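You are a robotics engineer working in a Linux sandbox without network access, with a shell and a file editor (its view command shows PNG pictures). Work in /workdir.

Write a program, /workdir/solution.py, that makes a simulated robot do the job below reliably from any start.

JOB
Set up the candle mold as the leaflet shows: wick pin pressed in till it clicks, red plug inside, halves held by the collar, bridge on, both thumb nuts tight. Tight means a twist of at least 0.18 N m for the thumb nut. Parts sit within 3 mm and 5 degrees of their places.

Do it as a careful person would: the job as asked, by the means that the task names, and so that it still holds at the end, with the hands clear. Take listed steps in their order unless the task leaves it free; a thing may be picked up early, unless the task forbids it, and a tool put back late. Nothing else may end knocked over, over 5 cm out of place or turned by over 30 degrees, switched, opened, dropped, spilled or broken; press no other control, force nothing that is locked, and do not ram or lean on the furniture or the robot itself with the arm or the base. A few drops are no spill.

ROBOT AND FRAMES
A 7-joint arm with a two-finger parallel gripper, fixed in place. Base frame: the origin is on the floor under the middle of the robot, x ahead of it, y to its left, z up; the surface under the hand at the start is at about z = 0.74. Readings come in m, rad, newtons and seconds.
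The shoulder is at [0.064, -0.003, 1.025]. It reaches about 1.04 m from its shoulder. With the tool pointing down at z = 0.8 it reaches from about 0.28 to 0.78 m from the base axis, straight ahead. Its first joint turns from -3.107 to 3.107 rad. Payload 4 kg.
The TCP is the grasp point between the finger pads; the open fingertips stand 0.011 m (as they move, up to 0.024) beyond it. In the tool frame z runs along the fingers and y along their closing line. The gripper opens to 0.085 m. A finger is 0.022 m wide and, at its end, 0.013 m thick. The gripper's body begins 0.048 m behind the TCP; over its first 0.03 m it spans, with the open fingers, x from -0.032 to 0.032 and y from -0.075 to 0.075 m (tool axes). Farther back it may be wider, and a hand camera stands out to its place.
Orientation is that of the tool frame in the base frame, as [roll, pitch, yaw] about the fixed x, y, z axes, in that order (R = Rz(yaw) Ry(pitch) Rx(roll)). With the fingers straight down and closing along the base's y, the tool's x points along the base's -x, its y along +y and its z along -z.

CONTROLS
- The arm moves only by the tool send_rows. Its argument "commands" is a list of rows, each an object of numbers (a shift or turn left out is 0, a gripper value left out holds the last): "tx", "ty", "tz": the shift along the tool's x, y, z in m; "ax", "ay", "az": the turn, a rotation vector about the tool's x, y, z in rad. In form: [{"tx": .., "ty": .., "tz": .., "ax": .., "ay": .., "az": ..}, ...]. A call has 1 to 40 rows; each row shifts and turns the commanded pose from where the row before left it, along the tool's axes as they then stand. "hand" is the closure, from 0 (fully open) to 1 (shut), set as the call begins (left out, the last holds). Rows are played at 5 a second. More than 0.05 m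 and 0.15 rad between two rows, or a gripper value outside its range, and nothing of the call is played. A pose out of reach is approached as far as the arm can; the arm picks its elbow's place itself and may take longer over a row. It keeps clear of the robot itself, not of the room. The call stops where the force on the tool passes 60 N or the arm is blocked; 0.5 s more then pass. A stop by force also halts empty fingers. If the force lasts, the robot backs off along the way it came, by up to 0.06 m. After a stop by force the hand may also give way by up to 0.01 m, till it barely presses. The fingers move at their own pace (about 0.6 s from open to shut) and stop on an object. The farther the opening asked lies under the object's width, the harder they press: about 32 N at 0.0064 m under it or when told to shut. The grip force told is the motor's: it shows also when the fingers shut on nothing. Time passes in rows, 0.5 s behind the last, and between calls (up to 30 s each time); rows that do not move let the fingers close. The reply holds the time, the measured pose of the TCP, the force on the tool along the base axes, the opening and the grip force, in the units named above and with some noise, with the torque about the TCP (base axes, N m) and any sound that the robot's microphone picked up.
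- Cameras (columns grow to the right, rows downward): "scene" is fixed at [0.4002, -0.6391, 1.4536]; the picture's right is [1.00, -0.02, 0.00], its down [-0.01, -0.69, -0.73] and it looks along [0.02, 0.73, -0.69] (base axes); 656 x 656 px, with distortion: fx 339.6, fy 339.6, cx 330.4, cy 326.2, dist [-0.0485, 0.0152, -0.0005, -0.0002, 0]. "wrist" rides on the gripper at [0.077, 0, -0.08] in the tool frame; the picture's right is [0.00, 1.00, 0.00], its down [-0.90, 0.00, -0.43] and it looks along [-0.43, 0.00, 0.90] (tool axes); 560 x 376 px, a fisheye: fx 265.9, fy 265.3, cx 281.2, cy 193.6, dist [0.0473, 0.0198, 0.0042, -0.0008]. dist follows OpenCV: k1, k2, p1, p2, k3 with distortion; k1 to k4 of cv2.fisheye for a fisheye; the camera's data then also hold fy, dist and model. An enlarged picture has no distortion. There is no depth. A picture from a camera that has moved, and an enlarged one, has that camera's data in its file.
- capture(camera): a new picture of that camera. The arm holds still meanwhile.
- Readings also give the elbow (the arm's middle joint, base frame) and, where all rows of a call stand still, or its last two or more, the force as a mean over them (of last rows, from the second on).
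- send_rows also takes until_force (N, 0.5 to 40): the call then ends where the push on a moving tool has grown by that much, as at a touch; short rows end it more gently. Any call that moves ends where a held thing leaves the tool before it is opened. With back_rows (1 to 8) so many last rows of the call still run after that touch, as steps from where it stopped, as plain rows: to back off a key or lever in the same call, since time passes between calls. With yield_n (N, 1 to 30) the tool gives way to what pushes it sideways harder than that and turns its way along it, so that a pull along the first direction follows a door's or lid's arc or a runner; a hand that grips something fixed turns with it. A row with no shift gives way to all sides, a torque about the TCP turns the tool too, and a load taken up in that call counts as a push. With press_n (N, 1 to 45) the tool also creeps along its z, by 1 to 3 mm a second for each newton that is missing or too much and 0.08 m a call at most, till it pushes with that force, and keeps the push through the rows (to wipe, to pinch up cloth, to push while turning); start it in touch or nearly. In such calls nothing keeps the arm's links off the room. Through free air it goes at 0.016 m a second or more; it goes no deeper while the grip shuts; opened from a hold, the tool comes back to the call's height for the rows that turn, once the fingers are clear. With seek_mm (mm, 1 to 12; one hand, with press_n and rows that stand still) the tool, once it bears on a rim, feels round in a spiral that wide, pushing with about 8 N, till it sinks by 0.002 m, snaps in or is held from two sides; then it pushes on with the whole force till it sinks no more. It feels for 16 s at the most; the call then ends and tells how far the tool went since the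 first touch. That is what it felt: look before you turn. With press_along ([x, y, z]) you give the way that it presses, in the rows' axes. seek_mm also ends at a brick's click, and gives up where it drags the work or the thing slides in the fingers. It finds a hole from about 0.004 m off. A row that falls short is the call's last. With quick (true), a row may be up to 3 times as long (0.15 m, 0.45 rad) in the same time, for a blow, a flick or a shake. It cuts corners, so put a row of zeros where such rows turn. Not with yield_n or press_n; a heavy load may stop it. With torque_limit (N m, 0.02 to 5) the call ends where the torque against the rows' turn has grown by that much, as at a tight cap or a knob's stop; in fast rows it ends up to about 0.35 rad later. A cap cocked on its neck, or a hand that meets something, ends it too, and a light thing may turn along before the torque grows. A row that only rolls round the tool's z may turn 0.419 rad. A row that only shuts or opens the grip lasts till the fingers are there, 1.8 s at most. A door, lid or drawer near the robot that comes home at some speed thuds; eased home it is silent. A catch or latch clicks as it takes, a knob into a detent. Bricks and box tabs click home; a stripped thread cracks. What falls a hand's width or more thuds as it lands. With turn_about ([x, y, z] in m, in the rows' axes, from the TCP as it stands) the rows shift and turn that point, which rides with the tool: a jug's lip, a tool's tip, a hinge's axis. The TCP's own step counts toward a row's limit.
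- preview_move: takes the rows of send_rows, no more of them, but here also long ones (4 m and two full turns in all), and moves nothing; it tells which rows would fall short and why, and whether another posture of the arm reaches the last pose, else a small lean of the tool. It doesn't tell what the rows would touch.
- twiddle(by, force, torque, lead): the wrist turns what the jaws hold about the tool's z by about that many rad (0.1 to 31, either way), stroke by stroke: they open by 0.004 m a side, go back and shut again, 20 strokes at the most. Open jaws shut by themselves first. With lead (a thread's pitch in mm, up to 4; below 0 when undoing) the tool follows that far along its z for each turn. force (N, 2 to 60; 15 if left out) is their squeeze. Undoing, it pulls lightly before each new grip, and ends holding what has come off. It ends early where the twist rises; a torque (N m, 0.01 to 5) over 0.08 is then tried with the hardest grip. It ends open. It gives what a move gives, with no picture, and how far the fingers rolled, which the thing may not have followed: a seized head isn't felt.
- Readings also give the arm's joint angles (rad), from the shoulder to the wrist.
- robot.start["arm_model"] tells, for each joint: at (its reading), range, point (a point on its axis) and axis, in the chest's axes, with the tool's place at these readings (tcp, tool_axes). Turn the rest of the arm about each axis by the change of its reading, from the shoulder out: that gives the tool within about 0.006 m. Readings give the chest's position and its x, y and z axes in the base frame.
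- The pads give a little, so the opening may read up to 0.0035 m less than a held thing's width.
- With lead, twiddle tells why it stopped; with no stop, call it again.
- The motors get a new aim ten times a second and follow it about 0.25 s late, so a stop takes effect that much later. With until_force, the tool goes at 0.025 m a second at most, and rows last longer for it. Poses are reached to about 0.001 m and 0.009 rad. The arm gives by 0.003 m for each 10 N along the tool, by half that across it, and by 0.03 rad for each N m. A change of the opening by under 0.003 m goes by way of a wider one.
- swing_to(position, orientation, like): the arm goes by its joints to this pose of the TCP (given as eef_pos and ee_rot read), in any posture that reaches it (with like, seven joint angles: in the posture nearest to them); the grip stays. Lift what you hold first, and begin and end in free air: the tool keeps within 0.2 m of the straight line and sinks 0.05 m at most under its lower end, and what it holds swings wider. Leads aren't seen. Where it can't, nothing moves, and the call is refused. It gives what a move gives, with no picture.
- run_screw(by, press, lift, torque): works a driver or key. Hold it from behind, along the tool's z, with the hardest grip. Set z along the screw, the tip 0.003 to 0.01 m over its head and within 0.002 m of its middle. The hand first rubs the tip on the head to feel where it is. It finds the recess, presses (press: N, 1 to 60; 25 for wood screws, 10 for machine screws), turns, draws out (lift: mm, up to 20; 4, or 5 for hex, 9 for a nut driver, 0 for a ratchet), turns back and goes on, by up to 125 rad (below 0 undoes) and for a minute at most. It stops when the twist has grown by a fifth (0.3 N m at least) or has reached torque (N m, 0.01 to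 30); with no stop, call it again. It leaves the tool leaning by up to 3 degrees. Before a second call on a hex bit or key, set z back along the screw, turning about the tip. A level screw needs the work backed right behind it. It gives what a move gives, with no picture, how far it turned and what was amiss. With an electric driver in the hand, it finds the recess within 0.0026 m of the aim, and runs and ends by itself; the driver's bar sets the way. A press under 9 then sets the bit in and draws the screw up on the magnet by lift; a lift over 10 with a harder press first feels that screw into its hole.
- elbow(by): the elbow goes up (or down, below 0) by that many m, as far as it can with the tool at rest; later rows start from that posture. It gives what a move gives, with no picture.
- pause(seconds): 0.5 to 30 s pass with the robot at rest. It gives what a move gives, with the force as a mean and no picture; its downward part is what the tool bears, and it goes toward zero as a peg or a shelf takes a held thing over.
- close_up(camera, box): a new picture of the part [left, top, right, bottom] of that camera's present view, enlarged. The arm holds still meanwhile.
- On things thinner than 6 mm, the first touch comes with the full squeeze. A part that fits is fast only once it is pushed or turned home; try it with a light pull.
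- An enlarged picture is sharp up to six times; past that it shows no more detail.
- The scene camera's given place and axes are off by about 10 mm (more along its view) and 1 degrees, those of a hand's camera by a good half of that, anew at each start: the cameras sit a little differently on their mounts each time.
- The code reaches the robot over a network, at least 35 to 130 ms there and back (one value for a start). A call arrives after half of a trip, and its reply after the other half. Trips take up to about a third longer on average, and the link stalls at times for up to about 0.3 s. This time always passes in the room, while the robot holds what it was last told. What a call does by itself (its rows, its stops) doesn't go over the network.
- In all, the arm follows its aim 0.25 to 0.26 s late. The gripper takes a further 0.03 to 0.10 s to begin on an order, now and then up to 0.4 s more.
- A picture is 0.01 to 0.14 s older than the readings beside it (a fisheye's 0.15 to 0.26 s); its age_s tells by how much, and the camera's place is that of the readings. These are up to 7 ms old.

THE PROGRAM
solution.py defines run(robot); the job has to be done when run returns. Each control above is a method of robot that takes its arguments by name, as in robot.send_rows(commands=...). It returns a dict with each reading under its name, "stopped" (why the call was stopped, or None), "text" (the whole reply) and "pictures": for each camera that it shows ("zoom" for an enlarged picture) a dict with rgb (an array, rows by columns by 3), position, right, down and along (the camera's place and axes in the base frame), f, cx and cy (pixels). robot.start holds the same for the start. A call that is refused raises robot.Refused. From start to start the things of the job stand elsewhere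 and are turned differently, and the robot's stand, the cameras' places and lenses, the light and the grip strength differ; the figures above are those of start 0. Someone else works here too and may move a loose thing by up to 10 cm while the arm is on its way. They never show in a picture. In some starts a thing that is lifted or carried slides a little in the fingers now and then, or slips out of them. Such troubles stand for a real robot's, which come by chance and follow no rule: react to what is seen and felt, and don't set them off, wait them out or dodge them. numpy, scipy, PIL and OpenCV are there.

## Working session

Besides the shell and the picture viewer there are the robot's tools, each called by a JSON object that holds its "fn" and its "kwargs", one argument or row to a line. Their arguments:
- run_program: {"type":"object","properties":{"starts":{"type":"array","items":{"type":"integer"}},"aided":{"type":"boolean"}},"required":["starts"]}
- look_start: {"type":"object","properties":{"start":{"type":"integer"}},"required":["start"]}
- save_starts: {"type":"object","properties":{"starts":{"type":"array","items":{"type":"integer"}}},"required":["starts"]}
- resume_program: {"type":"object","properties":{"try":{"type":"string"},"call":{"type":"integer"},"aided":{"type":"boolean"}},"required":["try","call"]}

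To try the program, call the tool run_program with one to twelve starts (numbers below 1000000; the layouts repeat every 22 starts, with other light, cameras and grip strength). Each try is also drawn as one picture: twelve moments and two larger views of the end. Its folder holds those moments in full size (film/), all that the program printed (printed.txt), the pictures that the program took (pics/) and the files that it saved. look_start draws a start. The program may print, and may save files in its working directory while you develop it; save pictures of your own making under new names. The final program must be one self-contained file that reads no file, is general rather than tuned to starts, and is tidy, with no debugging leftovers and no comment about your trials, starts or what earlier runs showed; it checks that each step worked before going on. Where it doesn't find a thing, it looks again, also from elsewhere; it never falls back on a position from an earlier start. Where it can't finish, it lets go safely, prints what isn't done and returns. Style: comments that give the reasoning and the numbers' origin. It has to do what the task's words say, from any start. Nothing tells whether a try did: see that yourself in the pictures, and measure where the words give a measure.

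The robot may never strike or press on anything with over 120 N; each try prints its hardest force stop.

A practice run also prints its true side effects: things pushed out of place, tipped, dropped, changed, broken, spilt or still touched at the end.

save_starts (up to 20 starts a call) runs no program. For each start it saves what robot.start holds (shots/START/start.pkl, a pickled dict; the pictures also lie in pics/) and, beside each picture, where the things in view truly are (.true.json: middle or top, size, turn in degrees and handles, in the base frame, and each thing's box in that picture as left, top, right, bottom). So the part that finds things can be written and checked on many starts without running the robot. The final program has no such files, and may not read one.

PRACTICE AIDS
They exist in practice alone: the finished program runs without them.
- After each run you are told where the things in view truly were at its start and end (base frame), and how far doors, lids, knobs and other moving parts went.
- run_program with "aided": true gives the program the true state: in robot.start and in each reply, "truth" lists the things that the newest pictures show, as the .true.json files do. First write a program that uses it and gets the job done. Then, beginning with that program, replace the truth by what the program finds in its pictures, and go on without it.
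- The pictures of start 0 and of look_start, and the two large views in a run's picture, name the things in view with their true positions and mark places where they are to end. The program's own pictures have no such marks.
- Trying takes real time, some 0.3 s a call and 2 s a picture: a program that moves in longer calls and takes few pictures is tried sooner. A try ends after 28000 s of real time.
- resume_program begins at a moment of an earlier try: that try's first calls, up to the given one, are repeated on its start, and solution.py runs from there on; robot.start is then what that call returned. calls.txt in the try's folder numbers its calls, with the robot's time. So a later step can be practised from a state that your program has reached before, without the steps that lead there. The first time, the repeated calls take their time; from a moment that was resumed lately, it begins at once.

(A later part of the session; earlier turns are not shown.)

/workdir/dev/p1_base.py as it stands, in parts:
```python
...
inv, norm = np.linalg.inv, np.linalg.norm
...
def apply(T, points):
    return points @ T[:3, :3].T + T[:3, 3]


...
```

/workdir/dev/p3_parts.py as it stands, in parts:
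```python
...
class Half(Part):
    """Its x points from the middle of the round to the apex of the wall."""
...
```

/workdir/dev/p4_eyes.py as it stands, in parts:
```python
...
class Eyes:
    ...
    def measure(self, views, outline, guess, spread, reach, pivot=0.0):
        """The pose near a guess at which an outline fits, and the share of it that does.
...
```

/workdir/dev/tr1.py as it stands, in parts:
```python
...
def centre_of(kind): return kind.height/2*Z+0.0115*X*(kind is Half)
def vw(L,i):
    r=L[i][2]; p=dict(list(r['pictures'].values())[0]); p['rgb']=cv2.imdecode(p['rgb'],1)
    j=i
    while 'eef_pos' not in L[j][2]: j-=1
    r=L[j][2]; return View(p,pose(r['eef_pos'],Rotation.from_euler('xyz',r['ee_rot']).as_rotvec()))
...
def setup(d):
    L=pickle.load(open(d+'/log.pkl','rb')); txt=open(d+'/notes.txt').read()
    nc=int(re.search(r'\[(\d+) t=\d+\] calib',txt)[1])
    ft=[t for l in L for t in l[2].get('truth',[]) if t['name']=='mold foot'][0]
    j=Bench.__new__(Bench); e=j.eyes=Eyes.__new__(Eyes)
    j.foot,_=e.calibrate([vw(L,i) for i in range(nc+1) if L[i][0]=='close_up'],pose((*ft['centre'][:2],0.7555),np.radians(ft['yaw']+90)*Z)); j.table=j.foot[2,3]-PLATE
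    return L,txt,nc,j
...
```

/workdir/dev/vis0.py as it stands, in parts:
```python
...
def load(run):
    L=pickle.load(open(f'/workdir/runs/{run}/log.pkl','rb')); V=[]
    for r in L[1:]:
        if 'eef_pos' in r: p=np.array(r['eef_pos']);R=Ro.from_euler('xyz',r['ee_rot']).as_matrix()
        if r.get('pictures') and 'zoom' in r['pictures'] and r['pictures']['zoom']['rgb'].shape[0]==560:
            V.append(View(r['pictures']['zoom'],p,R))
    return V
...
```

```bash
cd /workdir; ls runs | tail -8; cat dev/nt.sh; dev/nt.sh 026_start76 0 330 | cut -c1-190 | head -120
```

```text
025_start70
025_start72
025_start74
025_start75
026_start76
026_start77
026_start78
026_start79
#!/bin/bash
# nt.sh folder from to [exclude]
sed -e 's/np.float64//g; s/array//g; s/Grip(at=/(/; s/across=//; s/, bonus=[-0-9.]*//; s/mold //; s/thumb //; s/wick //; s/red //' -e 's/\([0-9]\.[0-9][0-9][0-9]\)[0-9]*/\1/g; s/  */ /g' /workdir/runs/$1/notes.txt | awk -v a=$2 -v b=$3 '{if(match($0,/\[[0-9]+ t=/)) n=substr($0,RSTART+1,RLENGTH-4)+0; if(n>=a&&n<=b) print}' | grep -v -E "${4:-search|views|] step|spot}" | cut -c1-175
[0 t=0] inject [['nut', 'set_down', 1, 0.85], ['thumb nut', 'check_foot', 1, 0.36], ['half', 'present', 2, 0.65], ['mold half', 'present', 2, 0.96], ['thumb nut', 'present', 3
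[16 t=39] calib 0.896 [0.64 0.12 0.75] [[ 0. -0.9 -0.44 0.08] [ 1. -0. 0.01 0. ] [-0.01 -0.44 0.9 -0.07] [ 0. 0. 0. 1. ]]
[28 t=56] take pin 0.006 [0.71 0.36 0.75] tilt -0.500 ((0, 0, 0.091), ([0., 1., 0.]), width=0.005) None
[33 t=76] sight pin 1.000 [ 1.31 -1.53 0.03] | err [-0.3 0.7 -1.3] tilt 1.9/2
[37 t=81] sight pin 1.000 [-0.08 0.1 -0. ] | err [-0.4 0.8 -1.3] tilt 1.9/2
[43 t=90] shut pin 0.006
[46 t=95] foot 0.864 [-0.04 -0.22 0. ] 0.864 | err [ 0.3 -0.4 -0.8] tilt 0.0/0
[48 t=97] hold pin 0.975 0.975 [0.05 0.12 0. ] [ 0.11 -0.03 0. ] | err [ 1.1 0.5 -0.9] tilt 0.2/0
[54 t=108] hold pin 0.875 0.875 [0.38 0.08 0. ] [ 0.15 -0.24 0. ] | err [ 0.8 0.5 -0.8] tilt 0.8/1
[58 t=113] pin [0. 0. 0.] [-0.53 -0.64 0.61] [0.2, 0.2, 0.1]
[59 t=113] hold pin 0.812 0.812 [-0.81 0.08 0. ] [0.01 0.51 0. ] | err [ 0.6 1. -0.8] tilt 0.8/1
[64 t=119] pin [0. 0. 0.] [ 0.13 0.61 -1.3 ] [-0.4, 0.3, -0.1]
[65 t=119] hold pin 0.787 0.812 [-1.68 0.05 0.02] [0.05 1.05 0. ] | err [0.2 0.6 0.2] tilt 1.0/0
[70 t=125] pin [-0.87 -0.5 0. ] [-0.7 -0.73 -1.57] [1.5, -0.1, -0.8]
[71 t=125] hold pin 0.762 0.762 [-0.09 -0.17 0. ] [-0.13 0.06 -0. ] | err [ 0.3 -0. 1.2] tilt 0.5/1
[77 t=132] pin [ 0. -1. 0.] [-0.72 -1.02 0.64] [0.9, 0.1, -0.7]
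[78 t=132] hold pin 0.762 0.762 [0.47 0.01 0. ] [ 0.02 -0.29 0. ] | err [0.5 0.5 1.2] tilt 0.5/2
[81 t=136] pin [ 0.87 -0.5 0. ] [-0.25 -0.53 -0.59] [-0.6, 1.1, -0.9]
[82 t=136] hold pin 0.750 0.750 [-0.27 0.14 0. ] [ 0.07 0.17 -0. ] | err [-0. 0.1 2.2] tilt 0.3/1
[85 t=139] pin [0.87 0.5 0. ] [2.5 0.41 2.94] [0.1, 0.1, -0.1]
[86 t=139] hold pin 0.775 0.775 [-1.22 0.03 0.01] [0.04 0.77 0. ] | err [ 0.3 -0.4 -0.8] tilt 0.8/1
[92 t=146] pin [0. 1. 0.] [ 0.1 1.01 -0.08] [-0.5, -0.2, 0.5]
[93 t=146] hold pin 0.713 0.725 [-2.22 0.23 0.03] [0.17 1.39 0. ] | err [ 0.1 -1.4 -0.8] tilt 1.2/2
[96 t=149] pin [-0.87 0.5 0. ] [-0.68 0.29 -0.03] [0.1, 0.3, 0.7]
[97 t=149] hold pin 0.738 0.713 [-1.33 -0.32 0.01] [-0.29 0.83 0. ] | err [-0.5 -1.6 -0.8] tilt 0.9/3
[100 t=153] pin [-1.85 -0.77 0. ] [-2.35 -0.64 -0.24] [0.6, -0.3, -0.1]
[101 t=153] hold pin 0.600 0.600 [-0.04 -0.24 0. ] [-0.21 0.03 0. ] | err [-0. -1.4 -0.8] tilt 0.2/5
[104 t=157] pin [-0.77 -1.85 0. ] [-1.68 -1.48 0.05] [-0.2, 0.4, 0.8]
[105 t=157] hold pin 0.662 0.662 [0.83 0.08 0. ] [ 0.02 -0.52 -0. ] | err [-0.1 -0.5 -0.8] tilt 0.5/4
[111 t=163] pin [ 0.77 -1.85 0. ] [ 0.52 -2.03 0.35] [1.0, -0.4, 0.4]
[112 t=163] hold pin 0.738 0.725 [1.51 0.24 0.01] [ 0.29 -0.95 0. ] | err [-0.1 -0.9 -0.8] tilt 1.0/4
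[118 t=170] pin [ 1.85 -0.77 0. ] [ 1.87 -1.01 -0.25] [-0.4, 0.3, 0.4]
[119 t=170] hold pin 0.725 0.725 [0.02 0.15 0. ] [ 0.14 -0.01 -0. ] | err [-0. -0.3 -0.8] tilt 0.0/3
[122 t=174] pin [1.85 0.77 0. ] [2.78 0.29 0.12] [-0.7, 0.5, 0.0]
[123 t=174] hold pin 0.675 0.662 [-1.29 0.03 0.01] [ 0.02 0.81 -0. ] | err [-0.3 -1.6 -0.8] tilt 0.7/3
[126 t=178] pin [0.77 1.85 0. ] [ 1.27 2.01 -0.04] [-1.0, -0.8, -1.2]
[127 t=178] hold pin 0.588 0.588 [-3.23 0.31 0.06] [ 0.22 2.02 -0. ] | err [-0.2 -1.8 -0.8] tilt 1.6/4
[131 t=182] pin [-0.77 1.85 0. ] [-1.21 2.26 -0.02] [-0.1, 0.6, 0.8]
[132 t=182] hold pin 0.562 0.562 [-2.88 -0.86 0.05] [-0.8 1.8 0. ] | err [-1.2 -3.4 -0.8] tilt 1.7/6
[138 t=189] pin [-1.85 0.77 0. ] [-1.84 0.97 -0.24] [0.5, -0.2, 0.5]
[138 t=189] setback press the pin in the pin doesn't click into its hole
[141 t=193] foot 0.962 [0.11 1. 0. ] 0.962 | err [ 0.4 0.6 -0.8] tilt 0.0/0
[143 t=195] hold pin 0.950 0.950 [12.37 0.12 0.84] [ 0.22 -7.77 0. ] | err [-0.3 1.4 -0.5] tilt 7.8/7
[147 t=205] hold pin 0.912 0.925 [-0.21 0.05 0. ] [ 0.02 0.13 -0. ] | err [ 0.7 1. -0.8] tilt 0.3/0
[152 t=211] pin [0. 0. 0.] [ 0. 0.17 -3.46] [0.0, 0.4, -0.3]
 !! [153 t=213] ['heard: snap']
[153 t=213] pressed 20 -0.026 [-0.5, 0.4, 6.8] True
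[161 t=226] tip 0.975 [ -1.08 -1.71 103.98] | err [-0.1 0.8 -0.8] tilt 1.1/0
[175 t=248] tip 0.967 [ -0.32 0.11 104. ] | err [ 0.2 0.6 -1.8] tilt 0.2/1
[175 t=248] take plug 0.008 [0.53 0.23 0.74] tilt 0.000 ((0, 0, 0.015), ([0., 1., 0.]), width=0.037) None
[178 t=252] sight plug 1.000 [-1.03 -0.6 0. ] | err [-0.5 -0.3 -0.8] tilt 0.0/0
[182 t=259] sight plug 0.706 [-0.08 -0.44 0. ] | err [-0.6 -0.7 -0.8] tilt 0.0/0
[191 t=270] shut plug 0.037
[192 t=270] hold plug 0.456 0.456 [-0.84 -0.71 0. ] [0. 0. 0.] | err [-0.3 0.1 -0.8] tilt 0.0/0
[195 t=274] foot 0.970 [-0.64 -0.52 0. ] 0.970 | err [-0.3 0.1 -0.8] tilt 0.0/0
[197 t=276] hold plug 0.706 0.735 [0.17 0.02 0.8 ] [-0.26 -3.52 0. ] | err [-0.5 0.8 -0.2] tilt 3.5/0
[203 t=285] feel plug [0. 0. 0.] [-0.17 -0.52 85.07] [0.3, -0.6, -0.5]
[207 t=294] feel plug [0. 0. 0.] [-1.49 -0.57 35.17] [-0.1, 0.3, -0.2]
[209 t=295] hold plug 0.721 0.735 [-0.16 -0.02 0.17] [-0.07 0.4 0. ] | err [0.5 0.6 0.5] tilt 0.2/3
[213 t=300] feel plug [0. 0. 0.] [ 0. 0.14 28.85] [0.8, 0.3, -0.2]
[220 t=308] sits plug 0.772 [ 0.18 -0.94 0.74] [ 0.18 0.16 -0. ] | err [-0.1 0.2 -0.6] tilt 0.2/0
[220 t=308] take half 0.010 [0.64 0.38 0.74] tilt 0.000 ((0.003, 0, 0.064), ([0., 1., 0.]), width=0.045) None
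[223 t=312] sight half 0.926 [-1.05 -1.33 0. ] | err [-0.1 -0.4 -0.8] tilt 0.0/0
[227 t=318] sight half 0.828 [0.34 0.59 0. ] | err [ 0.2 0.2 -0.8] tilt 0.0/0
[231 t=324] shut half 0.046
[232 t=324] hold half 0.713 0.705 [ 1.04 -0.49 0. ] [-0. 0. -0.67] | err [ 0. 0.2 -0.8] tilt 0.0/0
[235 t=330] foot 0.977 [ 0.45 -0.28 0. ] 0.977 | err [ 0.2 -0.2 -0.8] tilt 0.0/0
 ## drop ['half', 'present', -1, 0.65] at [0.64 0.12 0.95]
[238 t=335] setback stand the first half the half slipped out of the fingers
[241 t=342] foot 0.970 [-0.4 -0.13 0. ] 0.970 | err [-0.2 -0.3 -0.8] tilt 0.0/0
[247 t=348] sits half 0.061 [-1.27 -0.73 1.33] [ 0.82 -0.44 -3.72] | err [ 1.7 -8.8 -17.9] tilt 0.9/32
[252 t=353] sits half 0.049 [2.1 0.84 5.44] [-0.1 1.11 3.56] | err [ 2.2 -32.2 -14.1] tilt 1.1/32
[264 t=368] traces half 0.222 [0.64 0.15]
[274 t=398] located half 0.575 0.410 [-0.52 -0.05 0.85] | err [-0. 0.1 -0.6] tilt 31.8/32
[274 t=398] take half 0.001 [0.64 0.11 0.79] tilt -0.000 ((0.003, 0, 0.064), ([0., 1., 0.]), width=0.045) [0. 0. 1.]
[284 t=435] shut half 0.046
[290 t=458] take half 0.011 [0.58 0.29 0.74] tilt 0.000 ((0.003, 0, 0.064), ([0., 1., 0.]), width=0.045) None
[293 t=461] sight half 0.828 [1.99 3.4 0. ] | err [-0.3 -0.7 -0.8] tilt 0.0/0
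[297 t=466] sight half 0.820 [-0.19 -0.02 0. ] | err [-0.5 -0.8 -0.8] tilt 0.0/0
[302 t=474] shut half 0.046
[303 t=474] hold half 0.762 0.746 [ 0.42 -0.38 0. ] [-0. 0. 0.18] | err [ 0. -0.6 -0.8] tilt 0.0/0
[306 t=477] foot 0.977 [0.69 0.27 0. ] 0.977 | err [ 0.5 -0.1 -0.8] tilt 0.0/0
 ## drop ['half', 'present', -1, 0.96] at [0.64 0.15 0.95]
[309 t=482] setback stand the first half the half slipped out of the fingers
[312 t=489] foot 0.909 [-0.66 -0.22 0. ] 0.909 | err [-0.2 -0.3 -0.8] tilt 0.0/0
[317 t=494] sits half 0.070 [ 0.67 0.95 -1.64] [2.65 0.6 0.04] | err [ 5. -12.5 -4. ] tilt 2.7/22
[322 t=499] sits half 0.053 [ 2.6 -1.91 -2.63] [-0.95 1.38 -4.04] | err [ 4.4 -37.4 -5.2] tilt 1.7/22
```

```bash
cd /workdir; grep -h "located" runs/02[4-6]*/notes.txt | sed -e 's/np.float64//g; s/  */ /g' | grep "half" | awk '{print}' | cut -c1-150 | awk '{k=$0; print k}' | sort -k6,6n | awk '{print $6,$7,$8,$9,$10,$11,$12,$13,$14,$15,$16,$17,$18}' | cut -c1-110 | head -90
```

```text
-0.089 4.000 [ 0.68 -0.69 0.25] | err [252.3 144.1 107. ] tilt
-0.085 4.080 [ 0.68 -0.69 0.27] | err [250.5 147.8 108.8] tilt 74.6/22
0.000 -0.000 [ 0.1 -0.27 -0.96] | err [ -11.4 -102.1 33.7] tilt
0.000 -0.000 [-0.33 -0.89 -0.33] | err [ -26.4 -116.6 18.7] tilt 109.2/90
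0.000 -0.000 [-0.55 0.32 0.77] | err [ 98.2 -44. 27.2] tilt 39.5/90
0.000 -0.000 [-0.03 -0.92 -0.39] | err [ -27.4 -108.9 24.5] tilt 113.2/90
0.000 -0.000 [ 0.57 -0.78 0.26] | err [-46.6 67.7 -17.6] tilt 74.9/22
0.000 -0.000 [ 0.76 -0.64 -0.12] | err [-55. 320.3 16.5] tilt 97.2/90
0.000 -0.000 [0.96 0.12 0.25] | err [ 52.1 49.7 -23.6] tilt 75.4/22
0.000 -0.000 [ 0.25 -0.52 0.82] | err [-107.3 141.8 39.5] tilt 34.9/90
0.000 -0.000 [-0.06 -0.97 -0.23] | err [ -19.1 -119. 19.3] tilt 103.5/90
0.000 -0.000 [0.88 0.39 0.26] | err [-56.6 15.7 -12.3] tilt 74.7/22 
0.000 -0.000 [ 0.49 0.35 -0.8 ] | err [ 13.8 149. 34.
0.000 -0.000 [ 0. 0.03 -1. ] | err [ -6.5 142.7 28.7]
0.055 -0.050 [-0.08 -0.04 1. ] | err [-4.9 -8.7 28.6] tilt 4.9/90
0.058 -0.050 [-0.48 0.84 -0.23] | err [-3.5 4. 13.4] tilt 103.2/90 
0.065 -0.050 [0.49 0. 0.87] | err [-3. -5.7 28.2] tilt 29.1/90 
0.074 -0.060 [-0.05 -0.03 1. ] | err [-16.9 -8.9 28.4] tilt 3.6/90
0.098 -0.140 [-0.4 -0.89 -0.2 ] | err [-4.5 6.9 13.2] tilt 101.3/90
0.109 [(1.144), (1.062)] [ 0.93 -0.35 0.07] | err [-239.2 508.8 152.5] tilt
0.144 [(1.3), (1.218)] [-0.97 -0.06 -0.24] | err [-303.9 430.4 196.5] tilt 104.1/0
0.167 [(1.386), (1.321)] [-0.8 0.43 0.42] | err [-292.5 135.9 221.1] tilt 65.3/0
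0.177 [(5.56), (5.54)] [-0.22 -0.67 0.71] | err [ 88.8 34. 125.3] tilt
0.178 [(6.103), (5.996)] [0.58 0.64 0.5 ] | err [ 79.2 32.2 110.
0.183 [(-0.131), (-0.137), (-0.141), (-0.202), (-0.23), (-0.247), (-0.323), (-0.406)] [-0.26 0.03 0.96] |
0.187 [(-0.162), (-0.162), (-0.164), (-0.173), (-0.312), (-0.315), (-0.347), (-0.527)] [ 0. -0.01 1.
0.191 [(4.728), (4.683)] [ 0.07 -0.27 0.96] | err [ 47.3 32.8 162.3]
0.191 [(-0.193), (-0.194), (-0.201), (-0.203), (-0.345), (-0.373), (-0.381), (-0.542)] [-0.01 0.02 1. ]
0.195 [(1.184), (1.135)] [-0.8 -0.14 -0.59] | err [-275.5 119.8 164.4] tilt 126.1/0
0.213 [(4.965), (4.308)] [ 0.56 -0.8 -0.23] | err [ 40. 16.6 187.1]
0.237 0.500 [-0.34 0.91 -0.22] | err [170.9 37.3 71.4] tilt 102.9/22 
0.246 0.770 [ 0.55 0.83 -0.01] | err [-229.9 394.8 87.8] tilt 90.5/0
0.319 0.220 [-0.29 -0.16 0.94] | err [0.7 1.6 1. ] tilt 19.5/22
0.320 0.250 [-0.38 -0.09 0.92] | err [-0.5 -0.5 -0.2] tilt 23.3/22 
0.320 0.180 [-0.32 -0.14 0.94] | err [1. 1.4 0.2] tilt 20.3/22 
0.322 0.230 [-0.38 -0.08 0.92] | err [-0.4 -0.5 -0.3] tilt 23.1/22 
0.323 0.220 [-0.38 -0.09 0.92] | err [ 0.1 -0.2 0.1] tilt 22.9/22
0.330 0.210 [-0.31 -0.15 0.94] | err [0.7 1.5 0.1] tilt 20.2/22 
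0.332 0.260 [-0.37 -0.09 0.92] | err [-0.3 -0.2 -0.2] tilt 22.6/22 
0.342 0.220 [-0.33 -0.13 0.94] | err [0.7 1.3 0.1] tilt 20.5/22 
0.356 0.290 [-0.38 -0.1 0.92] | err [0.3 0.1 1.1] tilt 23.2/22 
0.357 0.130 [-0.36 -0.1 0.93] | err [ 0.2 0.6 -0. ] tilt
0.360 0.140 [-0.36 -0.1 0.93] | err [0.1 0.5 0.5] tilt 22.0/22 
0.369 0.170 [-0.37 -0.09 0.93] | err [0.3 0.2 0.5] tilt 22.1/22 
0.371 0.150 [-0.36 -0.1 0.93] | err [0.1 0.3 0.3] tilt 22.2/22 
0.373 0.190 [-0.37 -0.1 0.92] | err [-0.2 0.4 0.3] tilt 22.5/22 
0.373 0.190 [-0.36 -0.1 0.93] | err [0.2 0.3 0.3] tilt 22.2/22 
0.377 0.180 [-0.37 -0.1 0.92] | err [0. 0.2 0.2] tilt 22.4/22 
0.378 0.370 [ 0.5 -0.86 -0.12] | err [166. -23.9 100. ] tilt
0.380 0.190 [-0.37 -0.09 0.93] | err [0. 0.1 0.5] tilt 22.3/22 
0.382 0.200 [-0.37 -0.09 0.93] | err [0.1 0. 0.3] tilt 22.3/22 
0.386 0.200 [-0.37 -0.1 0.92] | err [-0.1 0.2 0.1] tilt 22.7/22 
0.387 0.160 [-0.33 -0.11 0.94] | err [ 0.2 1.3 -0.2] tilt 20.4/22
0.388 0.210 [-0.37 -0.1 0.92] | err [-0. 0.2 0.3] tilt 22.8/22 
0.391 0.210 [-0.37 -0.1 0.92] | err [ 0.2 -0. 0.3] tilt 22.7/22
0.392 0.160 [-0.34 -0.11 0.94] | err [ 0.2 1.3 -0.2] tilt 20.7/22
0.394 0.350 [-0.38 -0.09 0.92] | err [ 0.1 -0.1 0.2] tilt 23.0/22
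0.397 0.160 [-0.35 -0.1 0.93] | err [ 0.2 0.8 -0.5] tilt 21.4/22
0.398 0.170 [-0.35 -0.11 0.93] | err [ 0.3 0.8 -0.3] tilt 21.5/22
0.398 0.360 [-0.39 -0.1 0.92] | err [ 0.3 -0.1 1.1] tilt 23.5/22
0.403 0.390 [-0.38 -0.1 0.92] | err [ 0.2 -0.1 0.9] tilt 23.2/22
0.568 0.410 [-0.52 0.05 0.85] | err [-0. 0.7 0.4] tilt 31.8/32 
0.575 0.410 [-0.52 -0.05 0.85] | err [-0. 0.1 -0.6] tilt 31.8/32 
0.591 [(0.59), (0.487)] [-0.63 0.26 0.73] | err [ 0. 0.1 -1.8] tilt
0.623 [(0.64), (0.53)] [-0.65 0.27 0.71] | err [ 1. 0.3 -1.5] tilt
0.807 [(1.257), (1.254), (1.157), (1.079), (1.074), (0.684), (0.444), (0.413)] [-0.99 -0.16 -0.02] |
0.812 [(1.153), (0.978)] [ 0.96 -0.27 -0.07] | err [ 1.1 0.4 -0.8]
0.814 [(1.216), (1.216), (1.016), (0.909), (0.88), (0.874), (0.816), (0.378)] [ 0.97 -0.03 0.24]
0.815 [(1.042), (0.853)] [ 1. -0.01 0.01] | err [0.2 0.9 0.5] tilt
0.815 0.980 [ 1. -0.01 0.02] | err [ 0.7 -0. 1.8] tilt
0.816 [(1.26), (1.259), (1.077), (1.044), (0.99), (0.814), (0.684), (0.433)] [-0.99 -0.16 -0.02] |
0.819 [(1.127), (0.919)] [ 1. -0.02 -0.01] | err [-0. 0.1 0.4] tilt
0.820 [(1.126), (0.913)] [ 1. -0.02 0. ] | err [-0.2 0.6 0.3]
0.831 1.340 [-0.99 0.1 -0.02] | err [-0.1 0.3 1.3] tilt 91.4/90 
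0.831 [(1.13), (1.13), (0.93), (0.913), (0.83), (0.826), (0.379), (0.254)] [ 1. 0. -0.02]
0.834 1.330 [-0.99 0.1 -0.03] | err [-0.3 0.4 1.2] tilt 91.5/90 
0.835 [(1.347), (1.347), (1.193), (1.17), (1.13), (1.117), (0.702), (0.453)] [-1. -0.09 -0.03] |
0.855 1.130 [-0.99 0.1 0.01] | err [-0.8 0.3 2.2] tilt 89.3/90 
0.856 1.380 [-1. -0.08 -0.02] | err [-0.6 0.3 1.1] tilt 91.2/90 
0.857 [(1.353), (1.349), (1.246), (1.156), (1.132), (0.681), (0.463), (0.396)] [-1. -0.09 -0.02] |
0.859 1.300 [-0.99 0.11 -0.03] | err [-0.1 0.8 1.1] tilt 91.6/90 
0.860 1.130 [-1. 0.09 0. ] | err [-0.5 0.5 2.1] tilt 89.7/90
0.865 [(1.394), (1.167)] [-1. -0.06 -0.01] | err [-0.7 0.1 1.8] tilt 90.8/90
0.871 1.290 [-0.99 0.1 -0.02] | err [ 0.4 -0.1 0.9] tilt 91.2/90
0.872 [(1.347), (1.345), (1.171), (1.114), (1.06), (0.864), (0.674), (0.406)] [-1. 0.07 -0.02] |
0.886 1.330 [-0.99 0.1 -0.02] | err [0.1 0.1 1. ] tilt 91.0/90
0.892 [(1.377), (1.144)] [-1. -0.06 0. ] | err [ 0.5 -0.7 0.8]
0.894 [(1.346), (1.113)] [-0.99 0.1 -0.03] | err [ 0.6 -0.1 0.5] tilt
0.902 1.340 [-1. -0.07 -0.02] | err [-0.2 0.2 1.1] tilt 91.4/90 
0.912 1.300 [-1. 0.09 -0.03] | err [-0.1 0.4 0.8] tilt 91.5/90 
```

```bash
cd /workdir; dev/nt.sh 026_start76 322 2000 "search|views|] step|spot|foot |sight|hold " | cut -c1-150 | head -130
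```

```text
[322 t=499] sits half 0.053 [ 2.6 -1.91 -2.63] [-0.95 1.38 -4.04] | err [ 4.4 -37.4 -5.2] tilt 1.7/22
[335 t=515] traces half 0.086 [0.63 0.15]
[345 t=544] located half 0.373 0.190 [-0.37 -0.1 0.92] | err [-0.2 0.4 0.3] tilt 22.5/22
[345 t=544] traces half 0.022 [0.61 0.1 ]
[355 t=578] located half 0.398 0.170 [-0.35 -0.11 0.93] | err [ 0.3 0.8 -0.3] tilt 21.5/22
[355 t=578] traces half 0.021 [0.64 0.21]
[366 t=613] located half 0.320 0.250 [-0.38 -0.09 0.92] | err [-0.5 -0.5 -0.2] tilt 23.3/22
[366 t=613] traces half 0.018 [0.69 0.14]
[377 t=647] located half 0.403 0.390 [-0.38 -0.1 0.92] | err [ 0.2 -0.1 0.9] tilt 23.2/22
[388 t=683] located half 0.388 0.210 [-0.37 -0.1 0.92] | err [-0. 0.2 0.3] tilt 22.8/22
[388 t=683] traces half 0.014 [0.57 0.16]
[399 t=718] located half 0.319 0.220 [-0.29 -0.16 0.94] | err [0.7 1.6 1. ] tilt 19.5/22
[399 t=718] take half 0.010 [0.72 0.1 0.74] tilt 0.000 ((0.003, 0, 0.064), ([0., 1., 0.]), width=0.045) None
[410 t=746] shut half 0.046
[421 t=766] setback stand the first half something is in the way
[435 t=799] sits half 0.061 [ 1.69 -0.31 -1.61] [-0.01 1.01 1.42] | err [ 7.9 -11.6 -4.1] tilt 1.0/22
[440 t=805] sits half 0.049 [ 2.41 -0.9 -4.72] [-1.1 -1.48 0.22] | err [ 6.2 -39. -6.7] tilt 1.8/22
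[453 t=820] traces half 0.092 [0.64 0.15]
[463 t=849] located half 0.373 0.190 [-0.36 -0.1 0.93] | err [0.2 0.3 0.3] tilt 22.2/22
[463 t=849] traces half 0.024 [0.61 0.1 ]
[473 t=886] located half 0.397 0.160 [-0.35 -0.1 0.93] | err [ 0.2 0.8 -0.5] tilt 21.4/22
[473 t=886] traces half 0.019 [0.64 0.21]
[484 t=922] located half 0.323 0.220 [-0.38 -0.09 0.92] | err [ 0.1 -0.2 0.1] tilt 22.9/22
[484 t=922] traces half 0.018 [0.69 0.14]
[495 t=956] located half 0.356 0.290 [-0.38 -0.1 0.92] | err [0.3 0.1 1.1] tilt 23.2/22
[495 t=956] traces half 0.018 [0.58 0.15]
[505 t=991] located half 0.342 0.220 [-0.33 -0.13 0.94] | err [0.7 1.3 0.1] tilt 20.5/22
[505 t=991] take half 0.009 [0.59 0.29 0.74] tilt 0.000 ((0.003, 0, 0.064), ([0., 1., 0.]), width=0.045) None
[516 t=1027] shut half 0.046
[526 t=1038] setback stand the first half something is in the way
[539 t=1070] sits half 0.078 [ 2.15 0.34 -4.31] [1.68 0.81 2.79] | err [ 5.9 -11.1 -6.8] tilt 1.9/22
[544 t=1076] sits half 0.053 [ 3.21 1.44 -0.58] [-0.03 0.6 4.44] | err [ 10.2 -38.5 -3. ] tilt 0.6/22
[556 t=1091] traces half 0.092 [0.63 0.15]
[566 t=1121] located half 0.391 0.210 [-0.37 -0.1 0.92] | err [ 0.2 -0. 0.3] tilt 22.7/22
[566 t=1121] traces half 0.026 [0.6 0.1]
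[576 t=1158] located half 0.392 0.160 [-0.34 -0.11 0.94] | err [ 0.2 1.3 -0.2] tilt 20.7/22
[576 t=1158] traces half 0.023 [0.64 0.21]
[588 t=1197] located half 0.322 0.230 [-0.38 -0.08 0.92] | err [-0.4 -0.5 -0.3] tilt 23.1/22
[588 t=1197] traces half 0.020 [0.69 0.14]
[598 t=1235] located half 0.398 0.360 [-0.39 -0.1 0.92] | err [ 0.3 -0.1 1.1] tilt 23.5/22
[598 t=1235] traces half 0.016 [0.57 0.16]
[608 t=1271] located half 0.330 0.210 [-0.31 -0.15 0.94] | err [0.7 1.5 0.1] tilt 20.2/22
[608 t=1271] take half 0.009 [0.59 0.29 0.74] tilt 0.000 ((0.003, 0, 0.064), ([0., 1., 0.]), width=0.045) None
[618 t=1303] shut half 0.046
 !! [620 t=1305] ['STOP stopped in row 6: the held thing left the tool; the commanded pose is now the measuone']
[620 t=1305] setback stand the first half the half slipped out of the fingers
[628 t=1317] sits half 0.061 [ 0.59 1.03 -2.47] [ 0.93 0.38 -0.22] | err [ 6.3 -12.3 -4.9] tilt 1.0/22
[633 t=1322] sits half 0.049 [ 2.17 -1.15 -5.68] [-0.46 -0.82 1.96] | err [ 6.8 -38.3 -7.8] tilt 0.9/22
[645 t=1337] traces half 0.738 [0.58 0.31]
[655 t=1366] located half 0.834 1.330 [-0.99 0.1 -0.03] | err [-0.3 0.4 1.2] tilt 91.5/90
[655 t=1366] traces half 0.193 [0.6 0.37]
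[665 t=1401] located half 0.000 -0.000 [ 0.57 -0.78 0.26] | err [-46.6 67.7 -17.6] tilt 74.9/22
[665 t=1401] traces half 0.152 [0.56 0.25]
[675 t=1432] located half 0.000 -0.000 [ 0.76 -0.64 -0.12] | err [-55. 320.3 16.5] tilt 97.2/90
[675 t=1432] traces half 0.077 [0.64 0.15]
[685 t=1463] located half 0.386 0.200 [-0.37 -0.1 0.92] | err [-0.1 0.2 0.1] tilt 22.7/22
[685 t=1463] traces half 0.070 [0.54 0.35]
[696 t=1496] located half 0.000 -0.000 [0.96 0.12 0.25] | err [ 52.1 49.7 -23.6] tilt 75.4/22
[696 t=1496] take half -0.008 [0.58 0.28 0.76] tilt 0.000 ((0.002, 0, 0.03), ([-0., -1., -0.]), width=0.061) [-1. 0. -0.]
[702 t=1518] shut half 0.062
[718 t=1562] located half 0.886 1.330 [-0.99 0.1 -0.02] | err [0.1 0.1 1. ] tilt 91.0/90
[718 t=1562] take half -0.002 [0.61 0.26 0.76] tilt 1.000 ((0.003, 0, 0.064), ([0., 1., 0.]), width=0.045) [0. 0. 1.]
[724 t=1593] shut half 0.046
[730 t=1618] take half 0.011 [0.58 0.38 0.74] tilt 0.000 ((0.003, 0, 0.064), ([0., 1., 0.]), width=0.045) None
[740 t=1631] shut half 0.046
[753 t=1646] setback stand the first half something is in the way
[767 t=1678] sits half 0.061 [ 0.8 -0.24 -0.4 ] [-0.09 1.12 -1.51] | err [ 8.4 -12.6 -2.9] tilt 1.1/22
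[773 t=1685] sits half 0.049 [-0.47 -1.55 -1.89] [-1.88 -0.96 -0.13] | err [ 4.8 -35.8 -4. ] tilt 2.1/22
[785 t=1700] traces half 0.074 [0.63 0.15]
[795 t=1727] located half 0.380 0.190 [-0.37 -0.09 0.93] | err [0. 0.1 0.5] tilt 22.3/22
[795 t=1727] traces half 0.022 [0.61 0.1 ]
[805 t=1761] located half 0.387 0.160 [-0.33 -0.11 0.94] | err [ 0.2 1.3 -0.2] tilt 20.4/22
[805 t=1761] traces half 0.018 [0.69 0.14]
[816 t=1798] located half 0.394 0.350 [-0.38 -0.09 0.92] | err [ 0.1 -0.1 0.2] tilt 23.0/22
[816 t=1798] traces half 0.017 [0.64 0.21]
[826 t=1832] located half 0.332 0.260 [-0.37 -0.09 0.92] | err [-0.3 -0.2 -0.2] tilt 22.6/22
[826 t=1832] traces half 0.012 [0.57 0.15]
[836 t=1870] located half 0.320 0.180 [-0.32 -0.14 0.94] | err [1. 1.4 0.2] tilt 20.3/22
[836 t=1870] take half 0.009 [0.5 0.23 0.74] tilt 0.000 ((0.003, 0, 0.064), ([0., 1., 0.]), width=0.045) None
[846 t=1902] shut half 0.046
 !! [848 t=1905] ['STOP stopped in row 6: the held thing left the tool; the commanded pose is now the measuone']
[848 t=1905] setback stand the first half the half slipped out of the fingers
[856 t=1917] sits half 0.061 [-0.14 1.49 -0.93] [ 0.58 -0.7 -0.56] | err [ 6.1 -12.2 -3.1] tilt 0.9/22
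[862 t=1923] sits half 0.057 [ 0.23 -2.68 -2.98] [0.05 0.17 0.37] | err [ 5.3 -35.6 -5.4] tilt 0.2/22
[874 t=1938] traces half 0.718 [0.49 0.25]
[882 t=1964] located half 0.859 1.300 [-0.99 0.11 -0.03] | err [-0.1 0.8 1.1] tilt 91.6/90
[882 t=1964] traces half 0.153 [0.51 0.19]
[892 t=1997] located half 0.000 -0.000 [ 0.25 -0.52 0.82] | err [-107.3 141.8 39.5] tilt 34.9/90
[892 t=1997] traces half 0.134 [0.49 0.31]
[902 t=2029] located half 0.000 -0.000 [-0.06 -0.97 -0.23] | err [ -19.1 -119. 19.3] tilt 103.5/90
[902 t=2029] traces half 0.076 [0.63 0.15]
[912 t=2060] located half 0.371 0.150 [-0.36 -0.1 0.93] | err [0.1 0.3 0.3] tilt 22.2/22
[912 t=2060] traces half 0.066 [0.44 0.28]
[921 t=2095] located half 0.000 -0.000 [0.88 0.39 0.26] | err [-56.6 15.7 -12.3] tilt 74.7/22
[921 t=2095] take half -0.002 [0.49 0.22 0.76] tilt -0.600 ((0.002, 0, 0.03), ([-0., -1., -0.]), width=0.061) [0. 0. 1.]
[930 t=2123] shut half 0.000
[930 t=2123] setback stand the first half the fingers missed the half
[939 t=2134] sits half 0.066 [ 0.43 -0.22 -0.25] [-0.1 0.19 0.72] | err [ 7.7 -12.1 -2.6] tilt 0.2/22
[944 t=2140] sits half 0.057 [ 4.61 -0.94 -1.34] [-2.58 0.88 -0.8 ] | err [ 4.7 -39.3 -3.8] tilt 2.7/22
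[956 t=2156] traces half 0.621 [0.46 0.23]
[965 t=2186] located half 0.902 1.340 [-1. -0.07 -0.02] | err [-0.2 0.2 1.1] tilt 91.4/90
[965 t=2186] traces half 0.101 [0.41 0.19]
[973 t=2220] located half 0.000 -0.000 [ 0.49 0.35 -0.8 ] | err [ 13.8 149. 34. ] tilt 143.2/90
[973 t=2220] traces half 0.084 [0.63 0.15]
[983 t=2252] located half 0.360 0.140 [-0.36 -0.1 0.93] | err [0.1 0.5 0.5] tilt 22.0/22
[983 t=2252] traces half 0.083 [0.46 0.17]
[992 t=2288] located half 0.000 -0.000 [ 0. 0.03 -1. ] | err [ -6.5 142.7 28.7] tilt 178.4/90
[992 t=2288] traces half 0.075 [0.44 0.28]
[1001 t=2317] located half 0.000 -0.000 [ 0.1 -0.27 -0.96] | err [ -11.4 -102.1 33.7] tilt 163.4/90
[1001 t=2317] take half -0.002 [0.43 0.19 0.76] tilt -0.600 ((0.002, 0, 0.03), ([-0., -1., -0.]), width=0.061) [0. 0. 1.]
[1008 t=2342] shut half 0.062
 !! [1010 t=2349] ['heard: thud', 'STOP stopped in row 18: the held thing left the tool; the commanded pose is now the measuone']
[1010 t=2349] setback stand the first half the half slipped out of the fingers
[1019 t=2361] sits half 0.057 [ 1.35 -0.25 -0.11] [-0.39 0.05 0.65] | err [ 8.2 -11.2 -2.4] tilt 0.4/22
[1024 t=2366] sits half 0.045 [ 0.68 -0.72 -3.31] [-1.98 -1.05 3.19] | err [ 6.4 -37. -5.4] tilt 2.2/22
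[1036 t=2383] traces half 0.513 [0.51 0.23]
[1044 t=2411] located half 0.912 1.300 [-1. 0.09 -0.03] | err [-0.1 0.4 0.8] tilt 91.5/90
[1044 t=2411] traces half 0.124 [0.56 0.25]
[1054 t=2447] located half 0.098 -0.140 [-0.4 -0.89 -0.2 ] | err [-4.5 6.9 13.2] tilt 101.3/90
[1054 t=2447] traces half 0.096 [0.51 0.17]
[1065 t=2488] located half 0.074 -0.060 [-0.05 -0.03 1. ] | err [-16.9 -8.9 28.4] tilt 3.6/90
[1065 t=2488] traces half 0.086 [0.63 0.15]
[1075 t=2526] located half 0.357 0.130 [-0.36 -0.1 0.93] | err [ 0.2 0.6 -0. ] tilt 22.2/22
[1075 t=2526] traces half 0.070 [0.95 0.31]
[1085 t=2564] located half -0.085 4.080 [ 0.68 -0.69 0.27] | err [250.5 147.8 108.8] tilt 74.6/22
[1085 t=2564] take half -0.008 [0.48 0.22 0.76] tilt 0.000 ((0.002, 0, 0.03), ([-0., -1., -0.]), width=0.061) [-1. 0. -0.]
[1091 t=2599] shut half 0.062
[1105 t=2642] located half 0.871 1.290 [-0.99 0.1 -0.02] | err [ 0.4 -0.1 0.9] tilt 91.2/90
[1105 t=2642] take half -0.002 [0.5 0.2 0.76] tilt 1.000 ((0.003, 0, 0.064), ([0., 1., 0.]), width=0.045) [0. 0. 1.]
[1114 t=2680] shut half 0.046
```

```bash
cd /workdir/dev; cat tr1.py; cat f3.py; ls ../runs/026_start76 | head -30; ls ../runs/026_start76 | wc -l
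```

```text
import sys,re,pickle,glob,time
import numpy as np
np.set_printoptions(precision=3,suppress=True,linewidth=200)
TR=[]
def note(*a):
    if a[0]=='traces': TR.append(a[2:])
for f in('p1_base','p2_fit','p3_parts','p4_eyes','p5_job'): exec(open(f+'.py').read())
K={'mold plug':Plug,'mold half':Half,'mold collar':Collar,'wick bridge':Bridge,'thumb nut':Nut,'wick pin':Pin}
KN={k.name:k for k in K.values()}
def centre_of(kind): return kind.height/2*Z+0.0115*X*(kind is Half)
def vw(L,i):
    r=L[i][2]; p=dict(list(r['pictures'].values())[0]); p['rgb']=cv2.imdecode(p['rgb'],1)
    j=i
    while 'eef_pos' not in L[j][2]: j-=1
    r=L[j][2]; return View(p,pose(r['eef_pos'],Rotation.from_euler('xyz',r['ee_rot']).as_rotvec()))
def things(L,idx):
    tr={(t['name'],*np.round(t['centre'],2)):t for i in idx for t in L[i][2]['truth']}.values()
    return [(t,Thing(K[t['name']],pose(t['centre'],np.radians(t['yaw'])*Z)@pose(-centre_of(K[t['name']])))) for t in tr if t['name'] in K]
def setup(d):
    L=pickle.load(open(d+'/log.pkl','rb')); txt=open(d+'/notes.txt').read()
    nc=int(re.search(r'\[(\d+) t=\d+\] calib',txt)[1])
    ft=[t for l in L for t in l[2].get('truth',[]) if t['name']=='mold foot'][0]
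    j=Bench.__new__(Bench); e=j.eyes=Eyes.__new__(Eyes)
    j.foot,_=e.calibrate([vw(L,i) for i in range(nc+1) if L[i][0]=='close_up'],pose((*ft['centre'][:2],0.7555),np.radians(ft['yaw']+90)*Z)); j.table=j.foot[2,3]-PLATE
    return L,txt,nc,j
if __name__=='__main__':
  for d in sys.argv[1:]:
    d='/workdir/runs/'+d; L,txt,nc,j=setup(d)
    caps=[i for i in range(nc,len(L)) if L[i][0]=='capture']
    j.first_look=([vw(L,i) for i in caps[:6]],[Thing(Foot,j.foot)]+[t for _,t in things(L,caps[:6])])
    seen=set()
    for m in re.finditer(r'\[(\d+) t=\d+\] traces ([a-z ]+) [\[\d]',txt):
        idx=[i for i in caps if i<=int(m[1])][-6:]; kind=KN[m[2]]
        if idx[0] in seen: continue
        seen.add(idx[0])
        th=things(L,idx); fallen=[t for t,x in th if x.kind is kind and (t['tilt']>4 or kind.height<.05)]
        known=[Thing(Foot,j.foot)]+[x for t,x in th if not any(t is f for f in fallen)]
        lost=[i for i in range(idx[0]) if 'eef_pos' in L[i][2] and L[i][2]['gripper_width']<.002]
        j.unsure={kind:np.array(L[lost[-1]][2]['eef_pos'])} if lost else {}
        j.last_look=[vw(L,i) for i in idx]; TR.clear(); t0=time.time(); P=list(j.traces(kind,known))
        print(d[-7:],m[1],kind.name,' '.join('%.3f%s'%(s,'*' if any(norm(p[:2]-f['centre'][:2])<.05 for f in fallen) else '') for (s,_),p in zip(TR,P)),'n=%d'%len(fallen),'%.1fs'%(time.time()-t0),flush=True)
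from drops import *
import sys,time
def note(*a): pass
for f in('p1_base','p2_fit','p3_parts','p4_eyes'): exec(open(f+'.py').read())
ns=globals()
NM={'red plug':('mold plug',Plug),'collar':('mold collar',Collar),'bridge':('wick bridge',Bridge),'thumb nut':('thumb nut',Nut),'wick pin':('wick pin',Pin),'mold half':('mold half',Half)}
K={a:b for a,b in NM.values()}
def centre_of(kind): return kind.height/2*Z+0.0115*X*(kind is Half)
def setup(c):
    L=c['L']; N=pickle.load(open(c['dir']+'/notes.pkl','rb'))
    views=[view(L,i,ns) for i in c['idx']]
    truth=sum([L[i][2]['truth'] for i in c['idx']],[])
    ft=[t for i in range(c['n']) for t in L[i][2].get('truth',[]) if t['name']=='mold foot'][-1]
    foot=pose((*ft['centre'][:2],0.7555),np.radians(ft['yaw']+90)*Z)
    e=Eyes.__new__(Eyes); e.calibrate([view(L,i,ns) for i in c['calib']],foot)
    txt=open(c['dir']+'/notes.txt').read(); middle=np.array(re.search(r'\[%d t=\d+\] views [a-z ]+ \[(.*)\]'%c['n'],txt)[1].split(),float)
    nm,kind=NM[c['name']]
    tr=min([t for t in truth if t['name']==nm],key=lambda t:norm(t['centre']-middle))
    known=[Thing(Foot,foot)]
    for t in {str(np.round(t['centre'],2)):t for t in truth}.values():
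        if t['name'] in K and norm(np.subtract(t['centre'],tr['centre']))>0.004 and t['tilt']<5:
            k=K[t['name']]; known.append(Thing(k,pose(t['centre'],np.radians(t['yaw'])*Z)@pose(-centre_of(k))))
    return e,views,kind,middle,tr,foot,known
if __name__=='__main__':
    C=cases(); ims=[]; rng=np.random.default_rng(1); out={}
    for k in (list(map(int,sys.argv[1:])) or [k for k in range(len(C)) if k not in(4,5,12,16,23,26,28,3)]):
        c=C[k]; e,views,kind,middle,tr,foot,known=setup(c); ifoot=inv(foot)
        floor=lambda at:0.74+PLATE*(abs(apply(ifoot,at)[:,:2])<(0.05,0.075)).all(1)
        t0=time.time(); T,s=e.locate(views,kind,middle+rng.normal(0,0.005,3),known,floor); out[k]=(kind.name,T,foot)
        print(k,kind.name,'q %.2f'%s,e.margin,'err',((apply(T,centre_of(kind))-tr['centre'])*1e3).round(1),'tilt %.0f/%d'%(np.degrees(np.arccos(T[2,2])),tr['tilt']),T[:3,2].round(2),'up',T[2,:3].round(2),'%.1fs'%(time.time()-t0),flush=True)
        for j in(0,2):
            im=views[j].raw.copy()
            m=paint(np.zeros(im.shape[:2],np.uint8),e.pixels(views[j],apply(T,kind.corners)),kind,1)
            im[cv2.dilate(m,np.ones((5,5),np.uint8))>m]=(0,255,0)
            ims.append(im)
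    mont(ims,8,size=190)
calls.txt
film
film.png
log.pkl
n033_sight.jpg
n037_sight.jpg
n046_foot.jpg
n048_hold.jpg
n054_hold.jpg
n059_hold.jpg
n065_hold.jpg
n071_hold.jpg
n078_hold.jpg
n082_hold.jpg
n086_hold.jpg
n093_hold.jpg
n097_hold.jpg
n1001_located.jpg
n1013_foot.jpg
n1019_sits.jpg
n101_hold.jpg
n1024_sits.jpg
n1044_located.jpg
n1054_located.jpg
n105_hold.jpg
n1065_located.jpg
n1075_located.jpg
n1085_located.jpg
n1105_located.jpg
n1122_sight.jpg
176
```

```bash
cd /workdir/dev; cat > lh1.py <<'E'
# edge share of located halves (true and false), from notes.pkl
from tr1 import *
for d in sys.argv[1:]:
    d='/workdir/runs/'+d; L,txt,nc,j=setup(d); N=pickle.load(open(d+'/notes.pkl','rb'))
    for n,a,T,tool,mount in N:
        if a[0]=='located' and a[1]=='mold half' and a[2]<0.7:
            idx=[]; i=n
            while len(idx)<5 and L[i][0] in('close_up','send_rows') and n-i<12:
                if L[i][0]=='close_up': idx.append(i)
                i-=1
            views=[vw(L,i) for i in idx]; tr=[t for i in idx for t in L[i][2]['truth'] if t['name']=='mold half']
            out=[]
            for o in (Half.outline,):
                F,s=j.eyes.measure(views,o,T,[0.002]*3+[0.05]*3,0.004,Half.height/2)
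                e=min([(apply(F,centre_of(Half))-t['centre'],t['tilt']) for t in tr],key=lambda q:norm(q[0])) if tr else (np.ones(3),0)
                out.append('share %.2f err %s tilt %.1f/%d'%(s,(e[0]*1e3).round(1),np.degrees(np.arccos(F[2,2])),e[1]))
            print(n,'c %.2f'%a[2],*out,flush=True)
E
timeout 500 python3 lh1.py 026_start76 | awk 'NR%2==1'
```

```text
274 c 0.57 share 0.66 err [ 0.  -0.4 -1.4] tilt 31.5/32
355 c 0.40 share 0.55 err [-0.   0.1 -1. ] tilt 21.1/22
377 c 0.40 share 0.64 err [-0.5 -0.2 -0.4] tilt 21.7/22
399 c 0.32 share 0.79 err [ 0.4  0.2 -0.8] tilt 22.1/22
473 c 0.40 share 0.56 err [-0.   0.  -0.9] tilt 21.1/22
495 c 0.36 share 0.69 err [-0.   0.  -0.3] tilt 21.7/22
566 c 0.39 share 0.72 err [ 0.4  0.1 -0.8] tilt 21.7/22
588 c 0.32 share 0.70 err [ 0.  0. -1.] tilt 21.6/22
608 c 0.33 share 0.83 err [ 0.2 -0.1 -1. ] tilt 22.0/22
675 c 0.00 share 0.00 err [-55.  320.3  16.5] tilt 97.2/90
696 c 0.00 share 0.00 err [ 52.1  49.7 -23.6] tilt 75.4/22
805 c 0.39 share 0.66 err [-0.3  0.  -0.6] tilt 21.0/22
826 c 0.33 share 0.81 err [-0.  -0.  -0.8] tilt 21.6/22
892 c 0.00 share 0.00 err [-107.3  141.8   39.5] tilt 34.9/90
912 c 0.37 share 0.70 err [ 0.1  0.1 -0.7] tilt 21.2/22
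973 c 0.00 share 0.00 err [ 13.8 149.   34. ] tilt 143.2/90
992 c 0.00 share 0.00 err [ -6.5 142.7  28.7] tilt 178.4/90
1054 c 0.10 share 0.11 err [-4.  12.6 17.7] tilt 96.8/90
1075 c 0.36 share 0.64 err [ 0.2  0.4 -1.2] tilt 21.4/22
1181 c 0.06 share 0.11 err [-9.4  4.3 17.1] tilt 101.2/90
1202 c 0.38 share 0.57 err [ 0.1 -0.1 -0.7] tilt 21.9/22
1293 c 0.38 share 0.68 err [ 0.2  0.1 -1. ] tilt 21.2/22
1313 c 0.38 share 0.08 err [169.3 -24.6  98. ] tilt 98.1/22
1334 c 0.24 share 0.18 err [171.3  37.9  71.7] tilt 98.7/22
1404 c 0.00 share 0.00 err [ -27.4 -108.9   24.5] tilt 113.2/90
1424 c 0.06 share 0.07 err [-3.6 -6.5 27.4] tilt 29.5/90
```

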